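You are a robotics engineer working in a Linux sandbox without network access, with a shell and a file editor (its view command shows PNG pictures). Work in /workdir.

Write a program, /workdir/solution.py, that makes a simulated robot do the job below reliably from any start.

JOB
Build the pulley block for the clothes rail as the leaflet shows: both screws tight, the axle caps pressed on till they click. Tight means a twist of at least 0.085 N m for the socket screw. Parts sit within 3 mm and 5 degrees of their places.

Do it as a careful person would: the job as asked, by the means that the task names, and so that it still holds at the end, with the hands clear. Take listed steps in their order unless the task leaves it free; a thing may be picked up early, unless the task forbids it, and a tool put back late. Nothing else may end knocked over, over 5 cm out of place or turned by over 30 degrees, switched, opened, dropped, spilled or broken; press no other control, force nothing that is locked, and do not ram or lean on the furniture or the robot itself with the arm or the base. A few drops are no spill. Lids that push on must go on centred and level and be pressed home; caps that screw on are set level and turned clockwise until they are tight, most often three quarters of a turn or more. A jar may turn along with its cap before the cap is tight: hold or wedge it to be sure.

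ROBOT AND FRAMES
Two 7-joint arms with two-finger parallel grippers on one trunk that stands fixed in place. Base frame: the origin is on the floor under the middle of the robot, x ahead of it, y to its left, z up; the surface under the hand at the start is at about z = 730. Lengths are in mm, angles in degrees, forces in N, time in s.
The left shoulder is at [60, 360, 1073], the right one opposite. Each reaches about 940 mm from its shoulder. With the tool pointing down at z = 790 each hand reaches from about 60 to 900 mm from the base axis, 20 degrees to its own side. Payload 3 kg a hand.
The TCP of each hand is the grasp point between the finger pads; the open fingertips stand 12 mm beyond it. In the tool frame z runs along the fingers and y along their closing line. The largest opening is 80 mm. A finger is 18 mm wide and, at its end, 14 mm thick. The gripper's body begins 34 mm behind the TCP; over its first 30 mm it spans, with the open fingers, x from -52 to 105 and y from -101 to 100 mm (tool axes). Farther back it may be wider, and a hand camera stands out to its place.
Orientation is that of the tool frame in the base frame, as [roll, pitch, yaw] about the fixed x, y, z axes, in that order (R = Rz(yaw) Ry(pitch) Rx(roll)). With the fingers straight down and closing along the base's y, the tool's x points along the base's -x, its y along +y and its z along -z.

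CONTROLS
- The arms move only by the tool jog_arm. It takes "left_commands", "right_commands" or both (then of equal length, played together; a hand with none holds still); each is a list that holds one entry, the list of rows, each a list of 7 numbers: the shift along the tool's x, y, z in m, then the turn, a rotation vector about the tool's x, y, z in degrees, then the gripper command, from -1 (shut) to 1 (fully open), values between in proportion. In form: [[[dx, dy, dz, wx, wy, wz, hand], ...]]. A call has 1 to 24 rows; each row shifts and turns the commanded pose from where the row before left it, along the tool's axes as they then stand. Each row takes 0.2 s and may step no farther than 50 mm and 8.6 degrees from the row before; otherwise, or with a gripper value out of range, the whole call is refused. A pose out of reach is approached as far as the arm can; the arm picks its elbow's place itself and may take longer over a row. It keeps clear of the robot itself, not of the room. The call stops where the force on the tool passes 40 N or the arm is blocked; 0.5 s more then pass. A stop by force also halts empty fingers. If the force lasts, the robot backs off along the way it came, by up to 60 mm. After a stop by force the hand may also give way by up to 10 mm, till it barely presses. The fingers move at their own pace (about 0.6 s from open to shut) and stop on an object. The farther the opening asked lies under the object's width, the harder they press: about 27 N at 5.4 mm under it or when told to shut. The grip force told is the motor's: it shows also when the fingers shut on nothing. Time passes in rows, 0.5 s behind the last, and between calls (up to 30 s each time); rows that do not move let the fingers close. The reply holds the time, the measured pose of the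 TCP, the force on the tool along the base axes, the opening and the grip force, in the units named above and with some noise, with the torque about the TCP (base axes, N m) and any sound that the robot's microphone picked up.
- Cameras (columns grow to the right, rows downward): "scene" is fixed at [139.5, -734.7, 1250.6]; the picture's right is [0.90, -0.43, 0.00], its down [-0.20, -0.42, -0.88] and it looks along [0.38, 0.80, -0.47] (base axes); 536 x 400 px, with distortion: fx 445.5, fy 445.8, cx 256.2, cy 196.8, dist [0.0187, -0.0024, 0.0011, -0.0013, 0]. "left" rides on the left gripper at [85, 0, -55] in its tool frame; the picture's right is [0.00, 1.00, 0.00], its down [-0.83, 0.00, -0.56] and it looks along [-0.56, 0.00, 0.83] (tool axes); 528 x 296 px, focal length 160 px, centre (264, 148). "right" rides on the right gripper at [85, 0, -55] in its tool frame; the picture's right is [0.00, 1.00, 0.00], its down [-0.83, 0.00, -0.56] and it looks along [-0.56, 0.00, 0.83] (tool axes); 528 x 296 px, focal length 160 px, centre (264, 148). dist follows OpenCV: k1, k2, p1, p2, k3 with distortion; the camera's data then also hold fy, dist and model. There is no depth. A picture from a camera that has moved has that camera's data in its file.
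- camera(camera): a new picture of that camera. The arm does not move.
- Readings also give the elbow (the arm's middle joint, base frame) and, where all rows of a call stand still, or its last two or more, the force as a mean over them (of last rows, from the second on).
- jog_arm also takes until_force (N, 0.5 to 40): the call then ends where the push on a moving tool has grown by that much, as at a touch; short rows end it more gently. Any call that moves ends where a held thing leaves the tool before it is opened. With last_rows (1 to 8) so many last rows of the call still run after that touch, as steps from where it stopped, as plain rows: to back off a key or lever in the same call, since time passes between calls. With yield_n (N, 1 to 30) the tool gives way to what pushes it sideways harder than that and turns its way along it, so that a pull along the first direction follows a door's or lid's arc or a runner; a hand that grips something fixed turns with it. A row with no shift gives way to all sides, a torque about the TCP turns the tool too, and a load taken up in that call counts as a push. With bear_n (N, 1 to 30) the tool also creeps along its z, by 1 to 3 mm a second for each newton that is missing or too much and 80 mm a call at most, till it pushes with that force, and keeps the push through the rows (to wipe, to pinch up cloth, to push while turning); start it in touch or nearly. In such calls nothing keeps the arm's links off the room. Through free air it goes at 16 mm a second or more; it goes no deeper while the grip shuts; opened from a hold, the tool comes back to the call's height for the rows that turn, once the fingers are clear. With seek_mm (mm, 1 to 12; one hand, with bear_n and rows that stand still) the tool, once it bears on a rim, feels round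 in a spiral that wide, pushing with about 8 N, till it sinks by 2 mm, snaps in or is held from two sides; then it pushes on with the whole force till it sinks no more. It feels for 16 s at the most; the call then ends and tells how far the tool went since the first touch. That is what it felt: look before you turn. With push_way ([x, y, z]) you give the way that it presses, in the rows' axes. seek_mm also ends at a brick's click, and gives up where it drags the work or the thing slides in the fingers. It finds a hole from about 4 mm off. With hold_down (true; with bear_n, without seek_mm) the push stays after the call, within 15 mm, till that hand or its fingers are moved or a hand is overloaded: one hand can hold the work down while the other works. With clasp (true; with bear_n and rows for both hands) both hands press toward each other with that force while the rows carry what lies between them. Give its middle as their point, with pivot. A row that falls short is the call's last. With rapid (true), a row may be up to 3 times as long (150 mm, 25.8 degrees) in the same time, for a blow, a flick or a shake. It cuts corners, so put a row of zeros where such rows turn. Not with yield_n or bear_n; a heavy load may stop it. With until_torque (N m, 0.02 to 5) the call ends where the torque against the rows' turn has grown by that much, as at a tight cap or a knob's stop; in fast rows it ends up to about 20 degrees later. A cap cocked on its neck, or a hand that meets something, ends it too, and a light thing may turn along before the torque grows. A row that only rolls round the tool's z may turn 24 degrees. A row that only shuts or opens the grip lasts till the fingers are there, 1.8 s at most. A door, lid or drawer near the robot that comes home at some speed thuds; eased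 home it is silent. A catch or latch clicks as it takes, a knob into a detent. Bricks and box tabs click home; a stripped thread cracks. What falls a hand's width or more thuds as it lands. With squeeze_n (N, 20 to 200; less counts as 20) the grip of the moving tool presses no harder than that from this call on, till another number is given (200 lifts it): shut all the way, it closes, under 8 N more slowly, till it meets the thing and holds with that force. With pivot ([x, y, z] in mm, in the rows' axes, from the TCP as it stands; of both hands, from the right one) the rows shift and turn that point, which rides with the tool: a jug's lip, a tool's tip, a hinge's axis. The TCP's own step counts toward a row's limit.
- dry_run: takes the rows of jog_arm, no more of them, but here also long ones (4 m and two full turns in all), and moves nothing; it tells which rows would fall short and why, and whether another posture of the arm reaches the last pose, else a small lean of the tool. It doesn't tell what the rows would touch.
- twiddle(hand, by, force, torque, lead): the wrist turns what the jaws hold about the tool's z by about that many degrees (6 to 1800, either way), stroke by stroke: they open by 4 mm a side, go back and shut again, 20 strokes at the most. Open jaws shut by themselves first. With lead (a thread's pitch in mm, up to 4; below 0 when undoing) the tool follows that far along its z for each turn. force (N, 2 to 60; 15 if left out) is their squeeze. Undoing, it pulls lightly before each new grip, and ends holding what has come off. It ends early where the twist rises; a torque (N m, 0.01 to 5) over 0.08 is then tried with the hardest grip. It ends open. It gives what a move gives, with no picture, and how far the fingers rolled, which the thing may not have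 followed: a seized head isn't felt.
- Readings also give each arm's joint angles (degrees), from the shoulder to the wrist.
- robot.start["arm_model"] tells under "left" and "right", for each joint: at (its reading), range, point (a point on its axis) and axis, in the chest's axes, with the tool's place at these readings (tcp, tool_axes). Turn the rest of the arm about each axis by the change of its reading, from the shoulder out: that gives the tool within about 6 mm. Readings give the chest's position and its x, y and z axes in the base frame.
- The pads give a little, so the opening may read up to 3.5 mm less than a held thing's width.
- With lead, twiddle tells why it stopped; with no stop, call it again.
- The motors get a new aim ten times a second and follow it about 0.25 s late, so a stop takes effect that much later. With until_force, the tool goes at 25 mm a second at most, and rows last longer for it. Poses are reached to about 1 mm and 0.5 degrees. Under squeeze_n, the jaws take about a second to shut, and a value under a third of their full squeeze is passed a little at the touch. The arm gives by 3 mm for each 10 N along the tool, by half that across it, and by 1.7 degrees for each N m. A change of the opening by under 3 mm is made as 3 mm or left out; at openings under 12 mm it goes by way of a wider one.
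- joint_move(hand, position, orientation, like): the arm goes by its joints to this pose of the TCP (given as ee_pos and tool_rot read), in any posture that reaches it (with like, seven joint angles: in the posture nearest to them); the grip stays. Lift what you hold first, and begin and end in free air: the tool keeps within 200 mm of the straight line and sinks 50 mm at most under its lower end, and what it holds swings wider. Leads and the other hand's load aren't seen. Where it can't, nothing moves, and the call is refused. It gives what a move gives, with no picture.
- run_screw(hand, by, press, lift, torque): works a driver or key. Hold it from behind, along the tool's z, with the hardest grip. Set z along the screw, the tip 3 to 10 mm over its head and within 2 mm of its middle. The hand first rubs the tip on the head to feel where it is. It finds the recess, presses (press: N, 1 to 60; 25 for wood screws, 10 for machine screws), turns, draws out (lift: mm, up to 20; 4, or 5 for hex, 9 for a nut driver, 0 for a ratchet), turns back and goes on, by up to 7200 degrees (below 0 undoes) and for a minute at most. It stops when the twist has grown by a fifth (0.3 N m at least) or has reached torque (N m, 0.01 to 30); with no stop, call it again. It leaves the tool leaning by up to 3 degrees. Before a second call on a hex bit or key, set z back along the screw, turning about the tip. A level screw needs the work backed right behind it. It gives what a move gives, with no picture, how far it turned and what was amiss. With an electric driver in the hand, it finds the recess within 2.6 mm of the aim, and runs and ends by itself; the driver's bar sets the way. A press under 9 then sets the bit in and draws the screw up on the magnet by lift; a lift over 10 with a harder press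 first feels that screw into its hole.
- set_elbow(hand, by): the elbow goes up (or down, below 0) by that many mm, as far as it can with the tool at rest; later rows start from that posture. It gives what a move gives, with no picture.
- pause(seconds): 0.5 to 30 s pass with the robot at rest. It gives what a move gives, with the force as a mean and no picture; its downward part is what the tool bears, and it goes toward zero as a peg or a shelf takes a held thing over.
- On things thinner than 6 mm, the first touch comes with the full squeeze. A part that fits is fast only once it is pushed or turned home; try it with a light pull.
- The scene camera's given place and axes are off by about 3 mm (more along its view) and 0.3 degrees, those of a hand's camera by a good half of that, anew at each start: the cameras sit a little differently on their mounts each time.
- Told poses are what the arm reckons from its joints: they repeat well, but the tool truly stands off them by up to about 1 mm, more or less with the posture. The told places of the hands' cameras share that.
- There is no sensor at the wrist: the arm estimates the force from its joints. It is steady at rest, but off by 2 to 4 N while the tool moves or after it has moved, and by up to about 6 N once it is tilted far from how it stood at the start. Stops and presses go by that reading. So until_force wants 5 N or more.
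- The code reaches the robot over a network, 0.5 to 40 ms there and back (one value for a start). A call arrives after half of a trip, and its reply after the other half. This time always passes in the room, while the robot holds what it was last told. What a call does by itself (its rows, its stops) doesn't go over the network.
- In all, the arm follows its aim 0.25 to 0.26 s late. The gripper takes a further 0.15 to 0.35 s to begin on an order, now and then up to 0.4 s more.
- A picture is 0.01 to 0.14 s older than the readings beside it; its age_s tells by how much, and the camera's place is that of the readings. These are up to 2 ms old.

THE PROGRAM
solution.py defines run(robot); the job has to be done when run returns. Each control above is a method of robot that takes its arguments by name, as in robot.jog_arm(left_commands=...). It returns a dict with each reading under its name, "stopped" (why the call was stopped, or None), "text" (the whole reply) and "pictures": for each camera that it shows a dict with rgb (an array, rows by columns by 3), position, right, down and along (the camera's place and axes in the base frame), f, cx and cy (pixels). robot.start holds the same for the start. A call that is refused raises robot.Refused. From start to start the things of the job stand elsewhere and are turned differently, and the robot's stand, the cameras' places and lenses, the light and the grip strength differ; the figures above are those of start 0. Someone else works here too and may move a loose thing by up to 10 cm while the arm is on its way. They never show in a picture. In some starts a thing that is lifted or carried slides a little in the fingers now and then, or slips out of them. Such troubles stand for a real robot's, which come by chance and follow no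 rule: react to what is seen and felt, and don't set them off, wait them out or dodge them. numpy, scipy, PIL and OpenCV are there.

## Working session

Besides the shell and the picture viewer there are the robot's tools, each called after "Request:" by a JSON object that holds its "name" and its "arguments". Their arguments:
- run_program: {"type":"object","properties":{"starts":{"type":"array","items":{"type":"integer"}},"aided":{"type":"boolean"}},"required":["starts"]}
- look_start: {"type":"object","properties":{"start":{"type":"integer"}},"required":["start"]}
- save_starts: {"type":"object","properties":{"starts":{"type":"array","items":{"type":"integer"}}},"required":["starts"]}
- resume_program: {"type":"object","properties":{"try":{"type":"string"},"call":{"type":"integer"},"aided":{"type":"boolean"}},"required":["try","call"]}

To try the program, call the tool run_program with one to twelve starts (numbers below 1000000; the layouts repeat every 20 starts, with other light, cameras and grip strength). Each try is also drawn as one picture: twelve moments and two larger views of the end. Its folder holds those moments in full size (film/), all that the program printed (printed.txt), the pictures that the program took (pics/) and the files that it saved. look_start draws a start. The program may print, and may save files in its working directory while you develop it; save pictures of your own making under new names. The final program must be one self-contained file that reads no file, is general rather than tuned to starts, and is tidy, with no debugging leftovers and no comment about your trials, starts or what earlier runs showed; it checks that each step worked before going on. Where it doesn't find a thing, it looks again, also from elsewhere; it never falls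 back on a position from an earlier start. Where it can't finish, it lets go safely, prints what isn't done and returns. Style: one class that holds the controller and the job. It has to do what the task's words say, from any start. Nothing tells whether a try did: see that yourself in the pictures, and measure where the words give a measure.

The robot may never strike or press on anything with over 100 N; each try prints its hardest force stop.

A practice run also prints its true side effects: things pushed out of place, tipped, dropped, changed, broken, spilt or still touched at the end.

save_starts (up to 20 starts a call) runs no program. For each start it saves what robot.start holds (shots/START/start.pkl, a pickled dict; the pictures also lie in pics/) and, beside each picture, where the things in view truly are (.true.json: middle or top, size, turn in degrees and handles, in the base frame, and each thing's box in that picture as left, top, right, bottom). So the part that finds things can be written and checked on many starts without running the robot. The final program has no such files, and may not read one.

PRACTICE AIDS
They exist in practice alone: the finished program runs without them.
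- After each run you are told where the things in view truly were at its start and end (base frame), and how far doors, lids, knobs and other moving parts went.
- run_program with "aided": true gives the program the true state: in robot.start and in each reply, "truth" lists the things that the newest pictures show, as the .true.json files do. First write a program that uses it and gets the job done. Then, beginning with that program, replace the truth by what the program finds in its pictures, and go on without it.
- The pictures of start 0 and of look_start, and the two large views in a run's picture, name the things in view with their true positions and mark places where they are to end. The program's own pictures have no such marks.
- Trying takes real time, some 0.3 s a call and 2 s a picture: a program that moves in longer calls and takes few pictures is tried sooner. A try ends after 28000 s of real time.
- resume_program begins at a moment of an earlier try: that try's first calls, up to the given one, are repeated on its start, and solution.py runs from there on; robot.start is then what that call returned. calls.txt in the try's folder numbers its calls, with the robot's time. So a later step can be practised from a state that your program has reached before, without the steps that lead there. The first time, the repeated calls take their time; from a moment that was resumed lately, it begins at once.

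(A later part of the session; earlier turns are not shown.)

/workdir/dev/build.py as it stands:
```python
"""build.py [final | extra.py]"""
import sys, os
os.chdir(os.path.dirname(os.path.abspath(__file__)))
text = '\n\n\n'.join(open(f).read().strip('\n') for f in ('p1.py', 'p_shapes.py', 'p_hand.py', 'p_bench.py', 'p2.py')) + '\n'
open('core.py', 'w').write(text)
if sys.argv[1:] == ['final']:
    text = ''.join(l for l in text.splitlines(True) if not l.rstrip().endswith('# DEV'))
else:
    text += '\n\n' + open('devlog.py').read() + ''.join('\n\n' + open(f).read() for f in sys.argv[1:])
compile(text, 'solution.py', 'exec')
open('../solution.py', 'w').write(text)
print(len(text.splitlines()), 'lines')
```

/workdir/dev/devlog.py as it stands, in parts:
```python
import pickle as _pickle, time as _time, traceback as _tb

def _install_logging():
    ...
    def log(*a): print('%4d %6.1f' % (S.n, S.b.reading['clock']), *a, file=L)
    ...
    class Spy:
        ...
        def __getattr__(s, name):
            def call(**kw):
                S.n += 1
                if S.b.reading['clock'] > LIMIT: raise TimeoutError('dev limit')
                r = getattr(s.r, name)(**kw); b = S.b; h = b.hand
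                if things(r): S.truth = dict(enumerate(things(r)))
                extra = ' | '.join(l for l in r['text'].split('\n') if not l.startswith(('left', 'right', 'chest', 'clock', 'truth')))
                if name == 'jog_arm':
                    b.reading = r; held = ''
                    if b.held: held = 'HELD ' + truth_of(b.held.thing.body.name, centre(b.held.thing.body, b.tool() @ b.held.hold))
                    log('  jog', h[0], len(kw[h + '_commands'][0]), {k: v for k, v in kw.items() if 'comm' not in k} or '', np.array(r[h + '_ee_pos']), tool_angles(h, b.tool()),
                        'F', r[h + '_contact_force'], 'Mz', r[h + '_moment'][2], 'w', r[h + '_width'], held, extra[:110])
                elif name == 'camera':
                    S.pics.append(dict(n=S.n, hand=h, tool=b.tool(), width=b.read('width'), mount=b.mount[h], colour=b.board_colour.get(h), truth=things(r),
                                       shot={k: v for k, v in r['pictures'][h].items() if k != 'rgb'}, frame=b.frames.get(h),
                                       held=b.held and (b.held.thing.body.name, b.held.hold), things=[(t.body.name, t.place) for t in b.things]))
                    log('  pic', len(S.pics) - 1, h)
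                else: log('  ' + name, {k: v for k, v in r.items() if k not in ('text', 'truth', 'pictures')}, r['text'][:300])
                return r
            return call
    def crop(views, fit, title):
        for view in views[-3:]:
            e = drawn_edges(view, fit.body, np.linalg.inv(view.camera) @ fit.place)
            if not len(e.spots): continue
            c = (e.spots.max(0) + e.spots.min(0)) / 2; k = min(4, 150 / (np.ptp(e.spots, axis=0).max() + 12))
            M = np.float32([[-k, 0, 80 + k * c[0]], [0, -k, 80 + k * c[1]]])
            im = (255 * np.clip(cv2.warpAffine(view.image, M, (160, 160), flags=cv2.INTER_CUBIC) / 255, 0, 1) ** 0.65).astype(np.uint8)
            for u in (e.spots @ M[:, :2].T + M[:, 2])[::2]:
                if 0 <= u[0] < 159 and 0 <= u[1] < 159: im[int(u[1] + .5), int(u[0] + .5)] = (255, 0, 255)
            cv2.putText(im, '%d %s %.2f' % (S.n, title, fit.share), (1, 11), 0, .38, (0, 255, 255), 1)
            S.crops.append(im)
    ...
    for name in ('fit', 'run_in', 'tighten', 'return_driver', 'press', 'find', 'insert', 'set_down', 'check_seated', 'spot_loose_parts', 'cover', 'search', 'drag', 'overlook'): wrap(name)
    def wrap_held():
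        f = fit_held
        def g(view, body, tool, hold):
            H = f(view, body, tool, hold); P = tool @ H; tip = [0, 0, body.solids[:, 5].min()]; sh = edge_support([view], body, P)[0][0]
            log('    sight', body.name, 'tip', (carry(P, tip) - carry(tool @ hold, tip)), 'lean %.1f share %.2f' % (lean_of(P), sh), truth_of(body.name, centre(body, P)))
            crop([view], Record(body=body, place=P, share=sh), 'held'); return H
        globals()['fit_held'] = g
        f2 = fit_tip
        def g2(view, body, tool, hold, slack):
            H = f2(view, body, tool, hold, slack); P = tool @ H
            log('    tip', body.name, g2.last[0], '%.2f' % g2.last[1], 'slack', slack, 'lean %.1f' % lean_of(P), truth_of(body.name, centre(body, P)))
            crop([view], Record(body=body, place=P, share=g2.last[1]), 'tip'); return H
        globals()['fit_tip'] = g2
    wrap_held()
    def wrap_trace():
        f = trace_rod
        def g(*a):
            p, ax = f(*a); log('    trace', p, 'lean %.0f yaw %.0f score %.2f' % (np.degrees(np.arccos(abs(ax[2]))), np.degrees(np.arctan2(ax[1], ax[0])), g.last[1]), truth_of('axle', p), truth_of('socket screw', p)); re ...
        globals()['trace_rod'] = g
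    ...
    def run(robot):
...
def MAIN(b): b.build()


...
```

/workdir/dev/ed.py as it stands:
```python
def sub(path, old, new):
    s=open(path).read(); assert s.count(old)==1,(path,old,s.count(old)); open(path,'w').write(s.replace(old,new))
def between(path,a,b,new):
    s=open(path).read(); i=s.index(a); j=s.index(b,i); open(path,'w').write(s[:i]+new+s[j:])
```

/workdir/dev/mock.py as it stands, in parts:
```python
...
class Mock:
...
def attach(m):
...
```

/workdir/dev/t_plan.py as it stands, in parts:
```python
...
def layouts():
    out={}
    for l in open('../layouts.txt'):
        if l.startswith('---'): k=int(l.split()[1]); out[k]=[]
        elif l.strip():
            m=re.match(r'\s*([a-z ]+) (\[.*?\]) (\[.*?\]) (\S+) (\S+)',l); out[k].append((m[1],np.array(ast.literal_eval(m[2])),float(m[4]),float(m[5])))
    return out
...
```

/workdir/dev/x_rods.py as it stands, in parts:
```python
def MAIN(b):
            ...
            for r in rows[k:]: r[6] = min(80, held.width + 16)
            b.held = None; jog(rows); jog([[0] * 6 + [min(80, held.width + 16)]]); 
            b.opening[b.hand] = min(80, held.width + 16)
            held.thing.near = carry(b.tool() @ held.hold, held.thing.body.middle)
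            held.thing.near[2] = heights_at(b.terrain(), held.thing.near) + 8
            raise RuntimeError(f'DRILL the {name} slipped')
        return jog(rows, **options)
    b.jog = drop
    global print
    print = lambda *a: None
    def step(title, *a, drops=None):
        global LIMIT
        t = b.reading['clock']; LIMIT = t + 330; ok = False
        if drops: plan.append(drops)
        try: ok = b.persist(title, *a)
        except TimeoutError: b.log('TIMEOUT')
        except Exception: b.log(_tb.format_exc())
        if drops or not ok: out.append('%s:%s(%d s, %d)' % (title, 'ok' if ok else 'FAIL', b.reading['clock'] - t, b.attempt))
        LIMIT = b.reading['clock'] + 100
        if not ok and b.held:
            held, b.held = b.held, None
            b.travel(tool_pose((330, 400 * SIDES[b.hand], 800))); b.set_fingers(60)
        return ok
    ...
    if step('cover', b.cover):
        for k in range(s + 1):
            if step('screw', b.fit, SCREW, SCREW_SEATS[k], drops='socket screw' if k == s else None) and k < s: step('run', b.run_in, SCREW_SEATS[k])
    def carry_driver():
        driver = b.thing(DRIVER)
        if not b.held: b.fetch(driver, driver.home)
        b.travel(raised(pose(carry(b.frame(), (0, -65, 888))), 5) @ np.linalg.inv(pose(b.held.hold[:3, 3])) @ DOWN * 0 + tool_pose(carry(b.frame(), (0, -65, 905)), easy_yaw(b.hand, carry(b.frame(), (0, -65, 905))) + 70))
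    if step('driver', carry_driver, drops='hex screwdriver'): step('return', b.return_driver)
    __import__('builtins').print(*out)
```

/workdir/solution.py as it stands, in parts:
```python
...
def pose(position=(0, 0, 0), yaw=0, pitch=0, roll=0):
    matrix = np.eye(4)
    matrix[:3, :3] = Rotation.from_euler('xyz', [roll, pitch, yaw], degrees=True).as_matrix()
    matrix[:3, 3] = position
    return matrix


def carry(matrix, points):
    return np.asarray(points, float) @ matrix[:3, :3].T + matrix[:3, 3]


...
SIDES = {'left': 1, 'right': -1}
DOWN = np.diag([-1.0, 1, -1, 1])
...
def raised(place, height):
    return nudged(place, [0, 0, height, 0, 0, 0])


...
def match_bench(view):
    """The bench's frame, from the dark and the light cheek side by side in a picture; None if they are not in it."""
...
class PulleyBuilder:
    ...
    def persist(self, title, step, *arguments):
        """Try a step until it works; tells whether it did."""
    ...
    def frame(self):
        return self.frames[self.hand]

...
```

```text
    ~~~^^^^^^^^^^^^^^^^^^^^^^^^^^^^^^^^^^^^^^^^^^^^^^^^
  File "solution.py", line 1329, in log
    def log(*a): print('%4d %6.1f' % (S.n, S.b.reading['clock']), *a, file=L)
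                 ~~~~~^^^^^^^^^^^^^^^^^^^^^^^^^^^^^^^^^^^^^^^^^^^^^^^^^^^^^^^
TypeError: MAIN.<locals>.<lambda>() got an unexpected keyword argument 'file'

start 140: the program crashed; ended at 3 s after 1 calls; force stops 0; side effects: none; picture: runs/020_start140/film.png
truly, at the start (base frame, mm): upper cheek middle [573.0, 1.0, 758.0], turned -90.0 degrees; axle middle [395.0, 165.0, 769.0], turned -90.0 degrees; flanged bush middle [277.0, 128.0, 751.0], turned 54.0 degrees; large sheave middle [606.0, 285.0, 749.0], turned -171.0 degrees; axle middle [450.0, 165.0, 769.0], turned -90.0 degrees; flanged bush middle [376.0, -12.0, 751.0], turned 100.0 degrees; small sheave middle [585.0, 192.0, 749.0], turned 137.0 degrees; hanging eye middle [471.0, 339.0, 741.0], turned -49.0 degrees; spacer middle [364.0, -314.0, 741.0], turned 142.0 degrees; axle cap middle [306.0, -115.0, 748.0], turned -177.0 degrees; socket screw middle [445.0, -165.0, 769.0], turned -90.0 degrees; axle cap middle [483.0, -209.0, 748.0], turned 33.0 degrees; socket screw middle [495.0, -165.0, 769.0], turned -90.0 degrees; hex screwdriver middle [540.0, -255.0, 815.0], turned -90.0 degrees; pulley leaflet middle [768.0, -39.0, 863.0], turned -86.0 degrees; lower cheek middle [475.0, 1.0, 748.0], turned -90.0 degrees
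truly, at the end (base frame, mm): upper cheek middle [573.0, 1.0, 758.0], turned -90.0 degrees; axle middle [395.0, 165.0, 769.0], turned -90.0 degrees; flanged bush middle [277.0, 128.0, 751.0], turned 54.0 degrees; large sheave middle [606.0, 285.0, 749.0], turned -171.0 degrees; axle middle [450.0, 165.0, 769.0], turned -90.0 degrees; flanged bush middle [376.0, -12.0, 751.0], turned 100.0 degrees; small sheave middle [585.0, 192.0, 749.0], turned 137.0 degrees; hanging eye middle [471.0, 339.0, 741.0], turned -49.0 degrees; spacer middle [364.0, -314.0, 741.0], turned 142.0 degrees; axle cap middle [306.0, -115.0, 748.0], turned -177.0 degrees; axle cap middle [483.0, -209.0, 748.0], turned 33.0 degrees; socket screw middle [495.0, -165.0, 769.0], turned -90.0 degrees; hex screwdriver middle [540.0, -255.0, 815.0], turned -90.0 degrees; pulley leaflet middle [768.0, -39.0, 863.0], turned -86.0 degrees; lower cheek middle [475.0, 1.0, 748.0], turned -90.0 degrees; pulley board middle [445.0, 0.0, 760.0], turned -90.0 degrees
^^^^^^^^^^^^^^^^^^^^^^^^^^^^^^^^^^^^
        'F', r[h + '_contact_force'], 'Mz', r[h + '_moment'][2], 'w', r[h + '_width'], held, extra[:110])
        ^^^^^^^^^^^^^^^^^^^^^^^^^^^^^^^^^^^^^^^^^^^^^^^^^^^^^^^^^^^^^^^^^^^^^^^^^^^^^^^^^^^^^^^^^^^^^^^^^
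  File "solution.py", line 1329, in log
    def log(*a): print('%4d %6.1f' % (S.n, S.b.reading['clock']), *a, file=L)
                 ~~~~~^^^^^^^^^^^^^^^^^^^^^^^^^^^^^^^^^^^^^^^^^^^^^^^^^^^^^^^
TypeError: MAIN.<locals>.<lambda>() got an unexpected keyword argument 'file'

During handling of the above exception, another exception occurred:

Traceback (most recent call last):
  File "solution.py", line 1419, in run
    try: MAIN(b)
         ~~~~^^^
  File "solution.py", line 1472, in MAIN
    step('prepare', b.prepare)
    ~~~~^^^^^^^^^^^^^^^^^^^^^^
  File "solution.py", line 1464, in step
    except Exception: b.log(_tb.format_exc())
                      ~~~~~^^^^^^^^^^^^^^^^^^
  File "solution.py", line 1329, in log
    def log(*a): print('%4d %6.1f' % (S.n, S.b.reading['clock']), *a, file=L)
                 ~~~~~^^^^^^^^^^^^^^^^^^^^^^^^^^^^^^^^^^^^^^^^^^^^^^^^^^^^^^^
TypeError: MAIN.<locals>.<lambda>() got an unexpected keyword argument 'file'

During handling of the above exception, another exception occurred:

Traceback (most recent call last):
  File "solution.py", line 1420, in run
    except Exception: log(_tb.format_exc()); print(_tb.format_exc()[-1200:])
                      ~~~^^^^^^^^^^^^^^^^^^
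  File "solution.py", line 1329, in log
    def log(*a): print('%4d %6.1f' % (S.n, S.b.reading['clock']), *a, file=L)
                 ~~~~~^^^^^^^^^^^^^^^^^^^^^^^^^^^^^^^^^^^^^^^^^^^^^^^^^^^^^^^
TypeError: MAIN.<locals>.<lambda>() got an unexpected keyword argument 'file'

During handling of the above exception, another exception occurred:

Traceback (most recent call last):
  File "solution.py", line 1422, in run
    log('END cpu %.0f' % (_time.process_time() - S.t0))
    ~~~^^^^^^^^^^^^^^^^^^^^^^^^^^^^^^^^^^^^^^^^^^^^^^^^
  File "solution.py", line 1329, in log
    def log(*a): print('%4d %6.1f' % (S.n, S.b.reading['clock']), *a, file=L)
                 ~~~~~^^^^^^^^^^^^^^^^^^^^^^^^^^^^^^^^^^^^^^^^^^^^^^^^^^^^^^^
TypeError: MAIN.<locals>.<lambda>() got an unexpected keyword argument 'file'

start 141: the program crashed; ended at 3 s after 1 calls; force stops 0; side effects: none; picture: runs/020_start141/film.png
truly, at the start (base frame, mm): upper cheek middle [573.0, 1.0, 758.0], turned -90.0 degrees; axle middle [395.0, 165.0, 769.0], turned -90.0 degrees; flanged bush middle [376.0, 312.0, 739.0], turned 106.0 degrees; large sheave middle [607.0, 289.0, 749.0], turned -106.0 degrees; axle middle [450.0, 165.0, 769.0], turned -90.0 degrees; flanged bush middle [302.0, 29.0, 751.0], turned -95.0 degrees; small sheave middle [524.0, 324.0, 737.0], turned -62.0 degrees; hanging eye middle [304.0, 122.0, 753.0], turned -144.0 degrees; spacer middle [305.0, -99.0, 753.0], turned 123.0 degrees; axle cap middle [381.0, -210.0, 748.0], turned 69.0 degrees; socket screw middle [445.0, -165.0, 769.0], turned -90.0 degrees; axle cap middle [461.0, -346.0, 736.0], turned -120.0 degrees; socket screw middle [495.0, -165.0, 769.0], turned -90.0 degrees; hex screwdriver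 middle [540.0, -255.0, 815.0], turned -90.0 degrees; lower cheek middle [475.0, 1.0, 748.0], turned -90.0 degrees; pulley board middle [445.0, 0.0, 760.0], turned -90.0 degrees
truly, at the end (base frame, mm): upper cheek middle [573.0, 1.0, 758.0], turned -90.0 degrees; axle middle [395.0, 165.0, 769.0], turned -90.0 degrees; flanged bush middle [376.0, 312.0, 739.0], turned 106.0 degrees; large sheave middle [607.0, 289.0, 749.0], turned -106.0 degrees; axle middle [450.0, 165.0, 769.0], turned -90.0 degrees; flanged bush middle [302.0, 29.0, 751.0], turned -95.0 degrees; small sheave middle [524.0, 324.0, 737.0], turned -62.0 degrees; hanging eye middle [304.0, 122.0, 753.0], turned -144.0 degrees; spacer middle [305.0, -99.0, 753.0], turned 123.0 degrees; axle cap middle [381.0, -210.0, 748.0], turned 69.0 degrees; socket screw middle [445.0, -165.0, 769.0], turned -90.0 degrees; axle cap middle [461.0, -346.0, 736.0], turned -120.0 degrees; socket screw middle [495.0, -165.0, 769.0], turned -90.0 degrees; hex screwdriver middle [540.0, -255.0, 815.0], turned -90.0 degrees; lower cheek middle [475.0, 1.0, 748.0], turned -90.0 degrees; pulley board middle [445.0, 0.0, 760.0], turned -90.0 degrees
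^^^^^^^^^^^^^^^^^^^^^^^^^^^^^^^^^^^^
        'F', r[h + '_contact_force'], 'Mz', r[h + '_moment'][2], 'w', r[h + '_width'], held, extra[:110])
        ^^^^^^^^^^^^^^^^^^^^^^^^^^^^^^^^^^^^^^^^^^^^^^^^^^^^^^^^^^^^^^^^^^^^^^^^^^^^^^^^^^^^^^^^^^^^^^^^^
  File "solution.py", line 1329, in log
    def log(*a): print('%4d %6.1f' % (S.n, S.b.reading['clock']), *a, file=L)
                 ~~~~~^^^^^^^^^^^^^^^^^^^^^^^^^^^^^^^^^^^^^^^^^^^^^^^^^^^^^^^
TypeError: MAIN.<locals>.<lambda>() got an unexpected keyword argument 'file'

During handling of the above exception, another exception occurred:

Traceback (most recent call last):
  File "solution.py", line 1419, in run
    try: MAIN(b)
         ~~~~^^^
  File "solution.py", line 1472, in MAIN
    step('prepare', b.prepare)
    ~~~~^^^^^^^^^^^^^^^^^^^^^^
  File "solution.py", line 1464, in step
    except Exception: b.log(_tb.format_exc())
                      ~~~~~^^^^^^^^^^^^^^^^^^
  File "solution.py", line 1329, in log
    def log(*a): print('%4d %6.1f' % (S.n, S.b.reading['clock']), *a, file=L)
                 ~~~~~^^^^^^^^^^^^^^^^^^^^^^^^^^^^^^^^^^^^^^^^^^^^^^^^^^^^^^^
TypeError: MAIN.<locals>.<lambda>() got an unexpected keyword argument 'file'

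During handling of the above exception, another exception occurred:

Traceback (most recent call last):
  File "solution.py", line 1420, in run
    except Exception: log(_tb.format_exc()); print(_tb.format_exc()[-1200:])
                      ~~~^^^^^^^^^^^^^^^^^^
  File "solution.py", line 1329, in log
    def log(*a): print('%4d %6.1f' % (S.n, S.b.reading['clock']), *a, file=L)
                 ~~~~~^^^^^^^^^^^^^^^^^^^^^^^^^^^^^^^^^^^^^^^^^^^^^^^^^^^^^^^
TypeError: MAIN.<locals>.<lambda>() got an unexpected keyword argument 'file'

During handling of the above exception, another exception occurred:

Traceback (most recent call last):
  File "solution.py", line 1422, in run
    log('END cpu %.0f' % (_time.process_time() - S.t0))
    ~~~^^^^^^^^^^^^^^^^^^^^^^^^^^^^^^^^^^^^^^^^^^^^^^^^
  File "solution.py", line 1329, in log
    def log(*a): print('%4d %6.1f' % (S.n, S.b.reading['clock']), *a, file=L)
                 ~~~~~^^^^^^^^^^^^^^^^^^^^^^^^^^^^^^^^^^^^^^^^^^^^^^^^^^^^^^^
TypeError: MAIN.<locals>.<lambda>() got an unexpected keyword argument 'file'

start 142: the program crashed; ended at 4 s after 1 calls; force stops 0; side effects: none; picture: runs/020_start142/film.png
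truly, at the start (base frame, mm): upper cheek middle [573.0, -49.0, 758.0], turned -90.0 degrees; axle middle [395.0, 115.0, 769.0], turned -90.0 degrees; flanged bush middle [274.0, 46.0, 751.0], turned -74.0 degrees; large sheave middle [568.0, 109.0, 749.0], turned 171.0 degrees; axle middle [450.0, 115.0, 769.0], turned -90.0 degrees; flanged bush middle [417.0, 182.0, 751.0], turned 142.0 degrees; small sheave middle [610.0, 182.0, 749.0], turned 125.0 degrees; hanging eye middle [298.0, -100.0, 753.0], turned 65.0 degrees; spacer middle [307.0, -291.0, 753.0], turned 124.0 degrees; axle cap middle [379.0, -403.0, 736.0], turned 23.0 degrees; socket screw middle [445.0, -215.0, 769.0], turned -90.0 degrees; axle cap middle [444.0, -391.0, 736.0], turned -114.0 degrees; socket screw middle [495.0, -215.0, 769.0], turned -90.0 degrees; hex screwdriver middle [540.0, -305.0, 815.0], turned -90.0 degrees; pulley leaflet middle [780.0, -155.0, 863.0], turned -86.0 degrees; lower cheek middle [475.0, -49.0, 748.0], turned -90.0 degrees
truly, at the end (base frame, mm): upper cheek middle [573.0, -49.0, 758.0], turned -90.0 degrees; axle middle [395.0, 115.0, 769.0], turned -90.0 degrees; flanged bush middle [274.0, 46.0, 751.0], turned -74.0 degrees; large sheave middle [568.0, 109.0, 749.0], turned 171.0 degrees; axle middle [450.0, 115.0, 769.0], turned -90.0 degrees; flanged bush middle [417.0, 182.0, 751.0], turned 142.0 degrees; small sheave middle [610.0, 182.0, 749.0], turned 125.0 degrees; hanging eye middle [298.0, -100.0, 753.0], turned 65.0 degrees; spacer middle [307.0, -291.0, 753.0], turned 124.0 degrees; axle cap middle [379.0, -403.0, 736.0], turned 23.0 degrees; socket screw middle [445.0, -215.0, 769.0], turned -90.0 degrees; axle cap middle [444.0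, -391.0, 736.0], turned -114.0 degrees; socket screw middle [495.0, -215.0, 769.0], turned -90.0 degrees; hex screwdriver middle [540.0, -305.0, 815.0], turned -90.0 degrees; pulley leaflet middle [780.0, -155.0, 863.0], turned -86.0 degrees; lower cheek middle [475.0, -49.0, 748.0], turned -90.0 degrees
^^^^^^^^^^^^^^^^^^^^^^^^^^^^^^^^^^^^
        'F', r[h + '_contact_force'], 'Mz', r[h + '_moment'][2], 'w', r[h + '_width'], held, extra[:110])
        ^^^^^^^^^^^^^^^^^^^^^^^^^^^^^^^^^^^^^^^^^^^^^^^^^^^^^^^^^^^^^^^^^^^^^^^^^^^^^^^^^^^^^^^^^^^^^^^^^
  File "solution.py", line 1329, in log
    def log(*a): print('%4d %6.1f' % (S.n, S.b.reading['clock']), *a, file=L)
                 ~~~~~^^^^^^^^^^^^^^^^^^^^^^^^^^^^^^^^^^^^^^^^^^^^^^^^^^^^^^^
TypeError: MAIN.<locals>.<lambda>() got an unexpected keyword argument 'file'

During handling of the above exception, another exception occurred:

Traceback (most recent call last):
  File "solution.py", line 1419, in run
    try: MAIN(b)
         ~~~~^^^
  File "solution.py", line 1472, in MAIN
    step('prepare', b.prepare)
    ~~~~^^^^^^^^^^^^^^^^^^^^^^
  File "solution.py", line 1464, in step
    except Exception: b.log(_tb.format_exc())
                      ~~~~~^^^^^^^^^^^^^^^^^^
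  File "solution.py", line 1329, in log
    def log(*a): print('%4d %6.1f' % (S.n, S.b.reading['clock']), *a, file=L)
                 ~~~~~^^^^^^^^^^^^^^^^^^^^^^^^^^^^^^^^^^^^^^^^^^^^^^^^^^^^^^^
TypeError: MAIN.<locals>.<lambda>() got an unexpected keyword argument 'file'

During handling of the above exception, another exception occurred:

Traceback (most recent call last):
  File "solution.py", line 1420, in run
    except Exception: log(_tb.format_exc()); print(_tb.format_exc()[-1200:])
                      ~~~^^^^^^^^^^^^^^^^^^
  File "solution.py", line 1329, in log
    def log(*a): print('%4d %6.1f' % (S.n, S.b.reading['clock']), *a, file=L)
                 ~~~~~^^^^^^^^^^^^^^^^^^^^^^^^^^^^^^^^^^^^^^^^^^^^^^^^^^^^^^^
TypeError: MAIN.<locals>.<lambda>() got an unexpected keyword argument 'file'

During handling of the above exception, another exception occurred:

Traceback (most recent call last):
  File "solution.py", line 1422, in run
    log('END cpu %.0f' % (_time.process_time() - S.t0))
    ~~~^^^^^^^^^^^^^^^^^^^^^^^^^^^^^^^^^^^^^^^^^^^^^^^^
  File "solution.py", line 1329, in log
    def log(*a): print('%4d %6.1f' % (S.n, S.b.reading['clock']), *a, file=L)
                 ~~~~~^^^^^^^^^^^^^^^^^^^^^^^^^^^^^^^^^^^^^^^^^^^^^^^^^^^^^^^
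TypeError: MAIN.<locals>.<lambda>() got an unexpected keyword argument 'file'

start 143: the program crashed; ended at 3 s after 1 calls; force stops 0; side effects: none; picture: runs/020_start143/film.png
truly, at the start (base frame, mm): upper cheek middle [573.0, 51.0, 758.0], turned -90.0 degrees; axle middle [395.0, 215.0, 769.0], turned -90.0 degrees; flanged bush middle [452.0, 392.0, 739.0], turned -77.0 degrees; large sheave middle [512.0, 306.0, 749.0], turned -34.0 degrees; axle middle [450.0, 215.0, 769.0], turned -90.0 degrees; flanged bush middle [296.0, 228.0, 751.0], turned 62.0 degrees; small sheave middle [593.0, 310.0, 749.0], turned -176.0 degrees; hanging eye middle [318.0, -23.0, 753.0], turned -77.0 degrees; spacer middle [352.0, -117.0, 753.0], turned 75.0 degrees; axle cap middle [491.0, -159.0, 748.0], turned -12.0 degrees; socket screw middle [445.0, -115.0, 769.0], turned -90.0 degrees; axle cap middle [308.0, -237.0, 748.0], turned -119.0 degrees; socket screw middle [495.0, -115.0, 769.0], turned -90.0 degrees; hex screwdriver middle [540.0, -205.0, 815.0], turned -90.0 degrees; pulley leaflet middle [783.0, 45.0, 863.0], turned -84.0 degrees; lower cheek middle [475.0, 51.0, 748.0], turned -90.0 degrees
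truly, at the end (base frame, mm): upper cheek middle [573.0, 51.0, 758.0], turned -90.0 degrees; axle middle [395.0, 215.0, 769.0], turned -90.0 degrees; flanged bush middle [452.0, 392.0, 739.0], turned -77.0 degrees; large sheave middle [512.0, 306.0, 749.0], turned -34.0 degrees; axle middle [450.0, 215.0, 769.0], turned -90.0 degrees; flanged bush middle [296.0, 228.0, 751.0], turned 62.0 degrees; small sheave middle [593.0, 310.0, 749.0], turned -176.0 degrees; hanging eye middle [318.0, -23.0, 753.0], turned -77.0 degrees; spacer middle [352.0, -117.0, 753.0], turned 75.0 degrees; axle cap middle [491.0, -159.0, 748.0], turned -12.0 degrees; socket screw middle [445.0, -115.0, 769.0], turned -90.0 degrees; axle cap middle [308.0, -237.0, 748.0], turned -119.0 degrees; socket screw middle [495.0, -115.0, 769.0], turned -90.0 degrees; hex screwdriver middle [540.0, -205.0, 815.0], turned -90.0 degrees; pulley leaflet middle [783.0, 45.0, 863.0], turned -84.0 degrees; lower cheek middle [475.0, 51.0, 748.0], turned -90.0 degrees
^^^^^^^^^^^^^^^^^^^^^^^^^^^^^^^^^^^^
        'F', r[h + '_contact_force'], 'Mz', r[h + '_moment'][2], 'w', r[h + '_width'], held, extra[:110])
        ^^^^^^^^^^^^^^^^^^^^^^^^^^^^^^^^^^^^^^^^^^^^^^^^^^^^^^^^^^^^^^^^^^^^^^^^^^^^^^^^^^^^^^^^^^^^^^^^^
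  File "solution.py", line 1329, in log
    def log(*a): print('%4d %6.1f' % (S.n, S.b.reading['clock']), *a, file=L)
                 ~~~~~^^^^^^^^^^^^^^^^^^^^^^^^^^^^^^^^^^^^^^^^^^^^^^^^^^^^^^^
TypeError: MAIN.<locals>.<lambda>() got an unexpected keyword argument 'file'

During handling of the above exception, another exception occurred:

Traceback (most recent call last):
  File "solution.py", line 1419, in run
    try: MAIN(b)
         ~~~~^^^
  File "solution.py", line 1472, in MAIN
    step('prepare', b.prepare)
    ~~~~^^^^^^^^^^^^^^^^^^^^^^
  File "solution.py", line 1464, in step
    except Exception: b.log(_tb.format_exc())
                      ~~~~~^^^^^^^^^^^^^^^^^^
  File "solution.py", line 1329, in log
    def log(*a): print('%4d %6.1f' % (S.n, S.b.reading['clock']), *a, file=L)
                 ~~~~~^^^^^^^^^^^^^^^^^^^^^^^^^^^^^^^^^^^^^^^^^^^^^^^^^^^^^^^
TypeError: MAIN.<locals>.<lambda>() got an unexpected keyword argument 'file'

During handling of the above exception, another exception occurred:

Traceback (most recent call last):
  File "solution.py", line 1420, in run
    except Exception: log(_tb.format_exc()); print(_tb.format_exc()[-1200:])
                      ~~~^^^^^^^^^^^^^^^^^^
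  File "solution.py", line 1329, in log
    def log(*a): print('%4d %6.1f' % (S.n, S.b.reading['clock']), *a, file=L)
                 ~~~~~^^^^^^^^^^^^^^^^^^^^^^^^^^^^^^^^^^^^^^^^^^^^^^^^^^^^^^^
TypeError: MAIN.<locals>.<lambda>() got an unexpected keyword argument 'file'

During handling of the above exception, another exception occurred:

Traceback (most recent call last):
  File "solution.py", line 1422, in run
    log('END cpu %.0f' % (_time.process_time() - S.t0))
    ~~~^^^^^^^^^^^^^^^^^^^^^^^^^^^^^^^^^^^^^^^^^^^^^^^^
  File "solution.py", line 1329, in log
    def log(*a): print('%4d %6.1f' % (S.n, S.b.reading['clock']), *a, file=L)
                 ~~~~~^^^^^^^^^^^^^^^^^^^^^^^^^^^^^^^^^^^^^^^^^^^^^^^^^^^^^^^
TypeError: MAIN.<locals>.<lambda>() got an unexpected keyword argument 'file'
```

```bash
cd /workdir/dev; python3 - <<'E'
from ed import *
sub('x_rods.py',"""    global print
    print = lambda *a: None
""","")
sub('x_rods.py',"        try: ok = b.persist(title, *a)\n","        try:\n            with __import__('contextlib').redirect_stdout(__import__('io').StringIO()): ok = b.persist(title, *a)\n")
sub('x_rods.py',"raised(pose(carry(b.frame(), (0, -65, 888))), 5) @ np.linalg.inv(pose(b.held.hold[:3, 3])) @ DOWN * 0 + ","")
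sub('x_rods.py',"__import__('builtins').print","print")
sub('devlog.py',"print(_tb.format_exc()[-1200:])","print(_tb.format_exc()[-300:])")
E
cat > smoke.py <<'E'
"""smoke.py: runs ../solution.py's MAIN (dev build) on the mock, with the logging, in /tmp/smoke"""
import os,sys,runpy,importlib.util
import mock
from mock import *
Ls=layouts(); spec=importlib.util.spec_from_file_location('sol','../solution.py'); sol=importlib.util.module_from_spec(spec)
src=open('../solution.py').read(); head,tail=src.split('import pickle as _pickle',1)
m=Mock(Ls[int(sys.argv[1])],0,1); b=attach(m); os.makedirs('/tmp/smoke',exist_ok=True); os.chdir('/tmp/smoke')
rd=m.read
def read(*a):
    r=rd(*a); r.update({h+'_contact_force':[0,0,0] for h in SIDES}); return r
m.read=read; m.start=read(None); m.start['pictures']={'scene':{'rgb':np.full(3,int(sys.argv[1]))}}
core.PulleyBuilder=type(b); core.match_bench.score=0
tail=tail.replace("def crop(views, fit, title):","def crop(views, fit, title):\n        return").replace("    wrap_held()\n","").replace("    wrap_trace()\n","")
exec('import pickle as _pickle'+tail,vars(core)); core.run(m)
print(os.popen("grep -E 'DROP|SNAG|Error|TIMEOUT|END' log.txt | cut -c1-120 | head -20").read())
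E
python3 build.py x_rods.py; timeout 400 python3 smoke.py 3 2>&1 | tail -30 | cut -c1-200
```

```text
1483 lines
axle:ok(29 s, 1) screw:ok(75 s, 1) driver:ok(95 s, 1)
  20   41.1 DROP axle 8 9
  22   44.1 SNAG RuntimeError('DRILL the axle slipped')
 133  281.4 DROP socket screw 2 7
 135  283.6 SNAG RuntimeError('DRILL the socket screw slipped')
 165  342.4 DROP hex screwdriver 1 17
 213  445.4 END cpu 10
```

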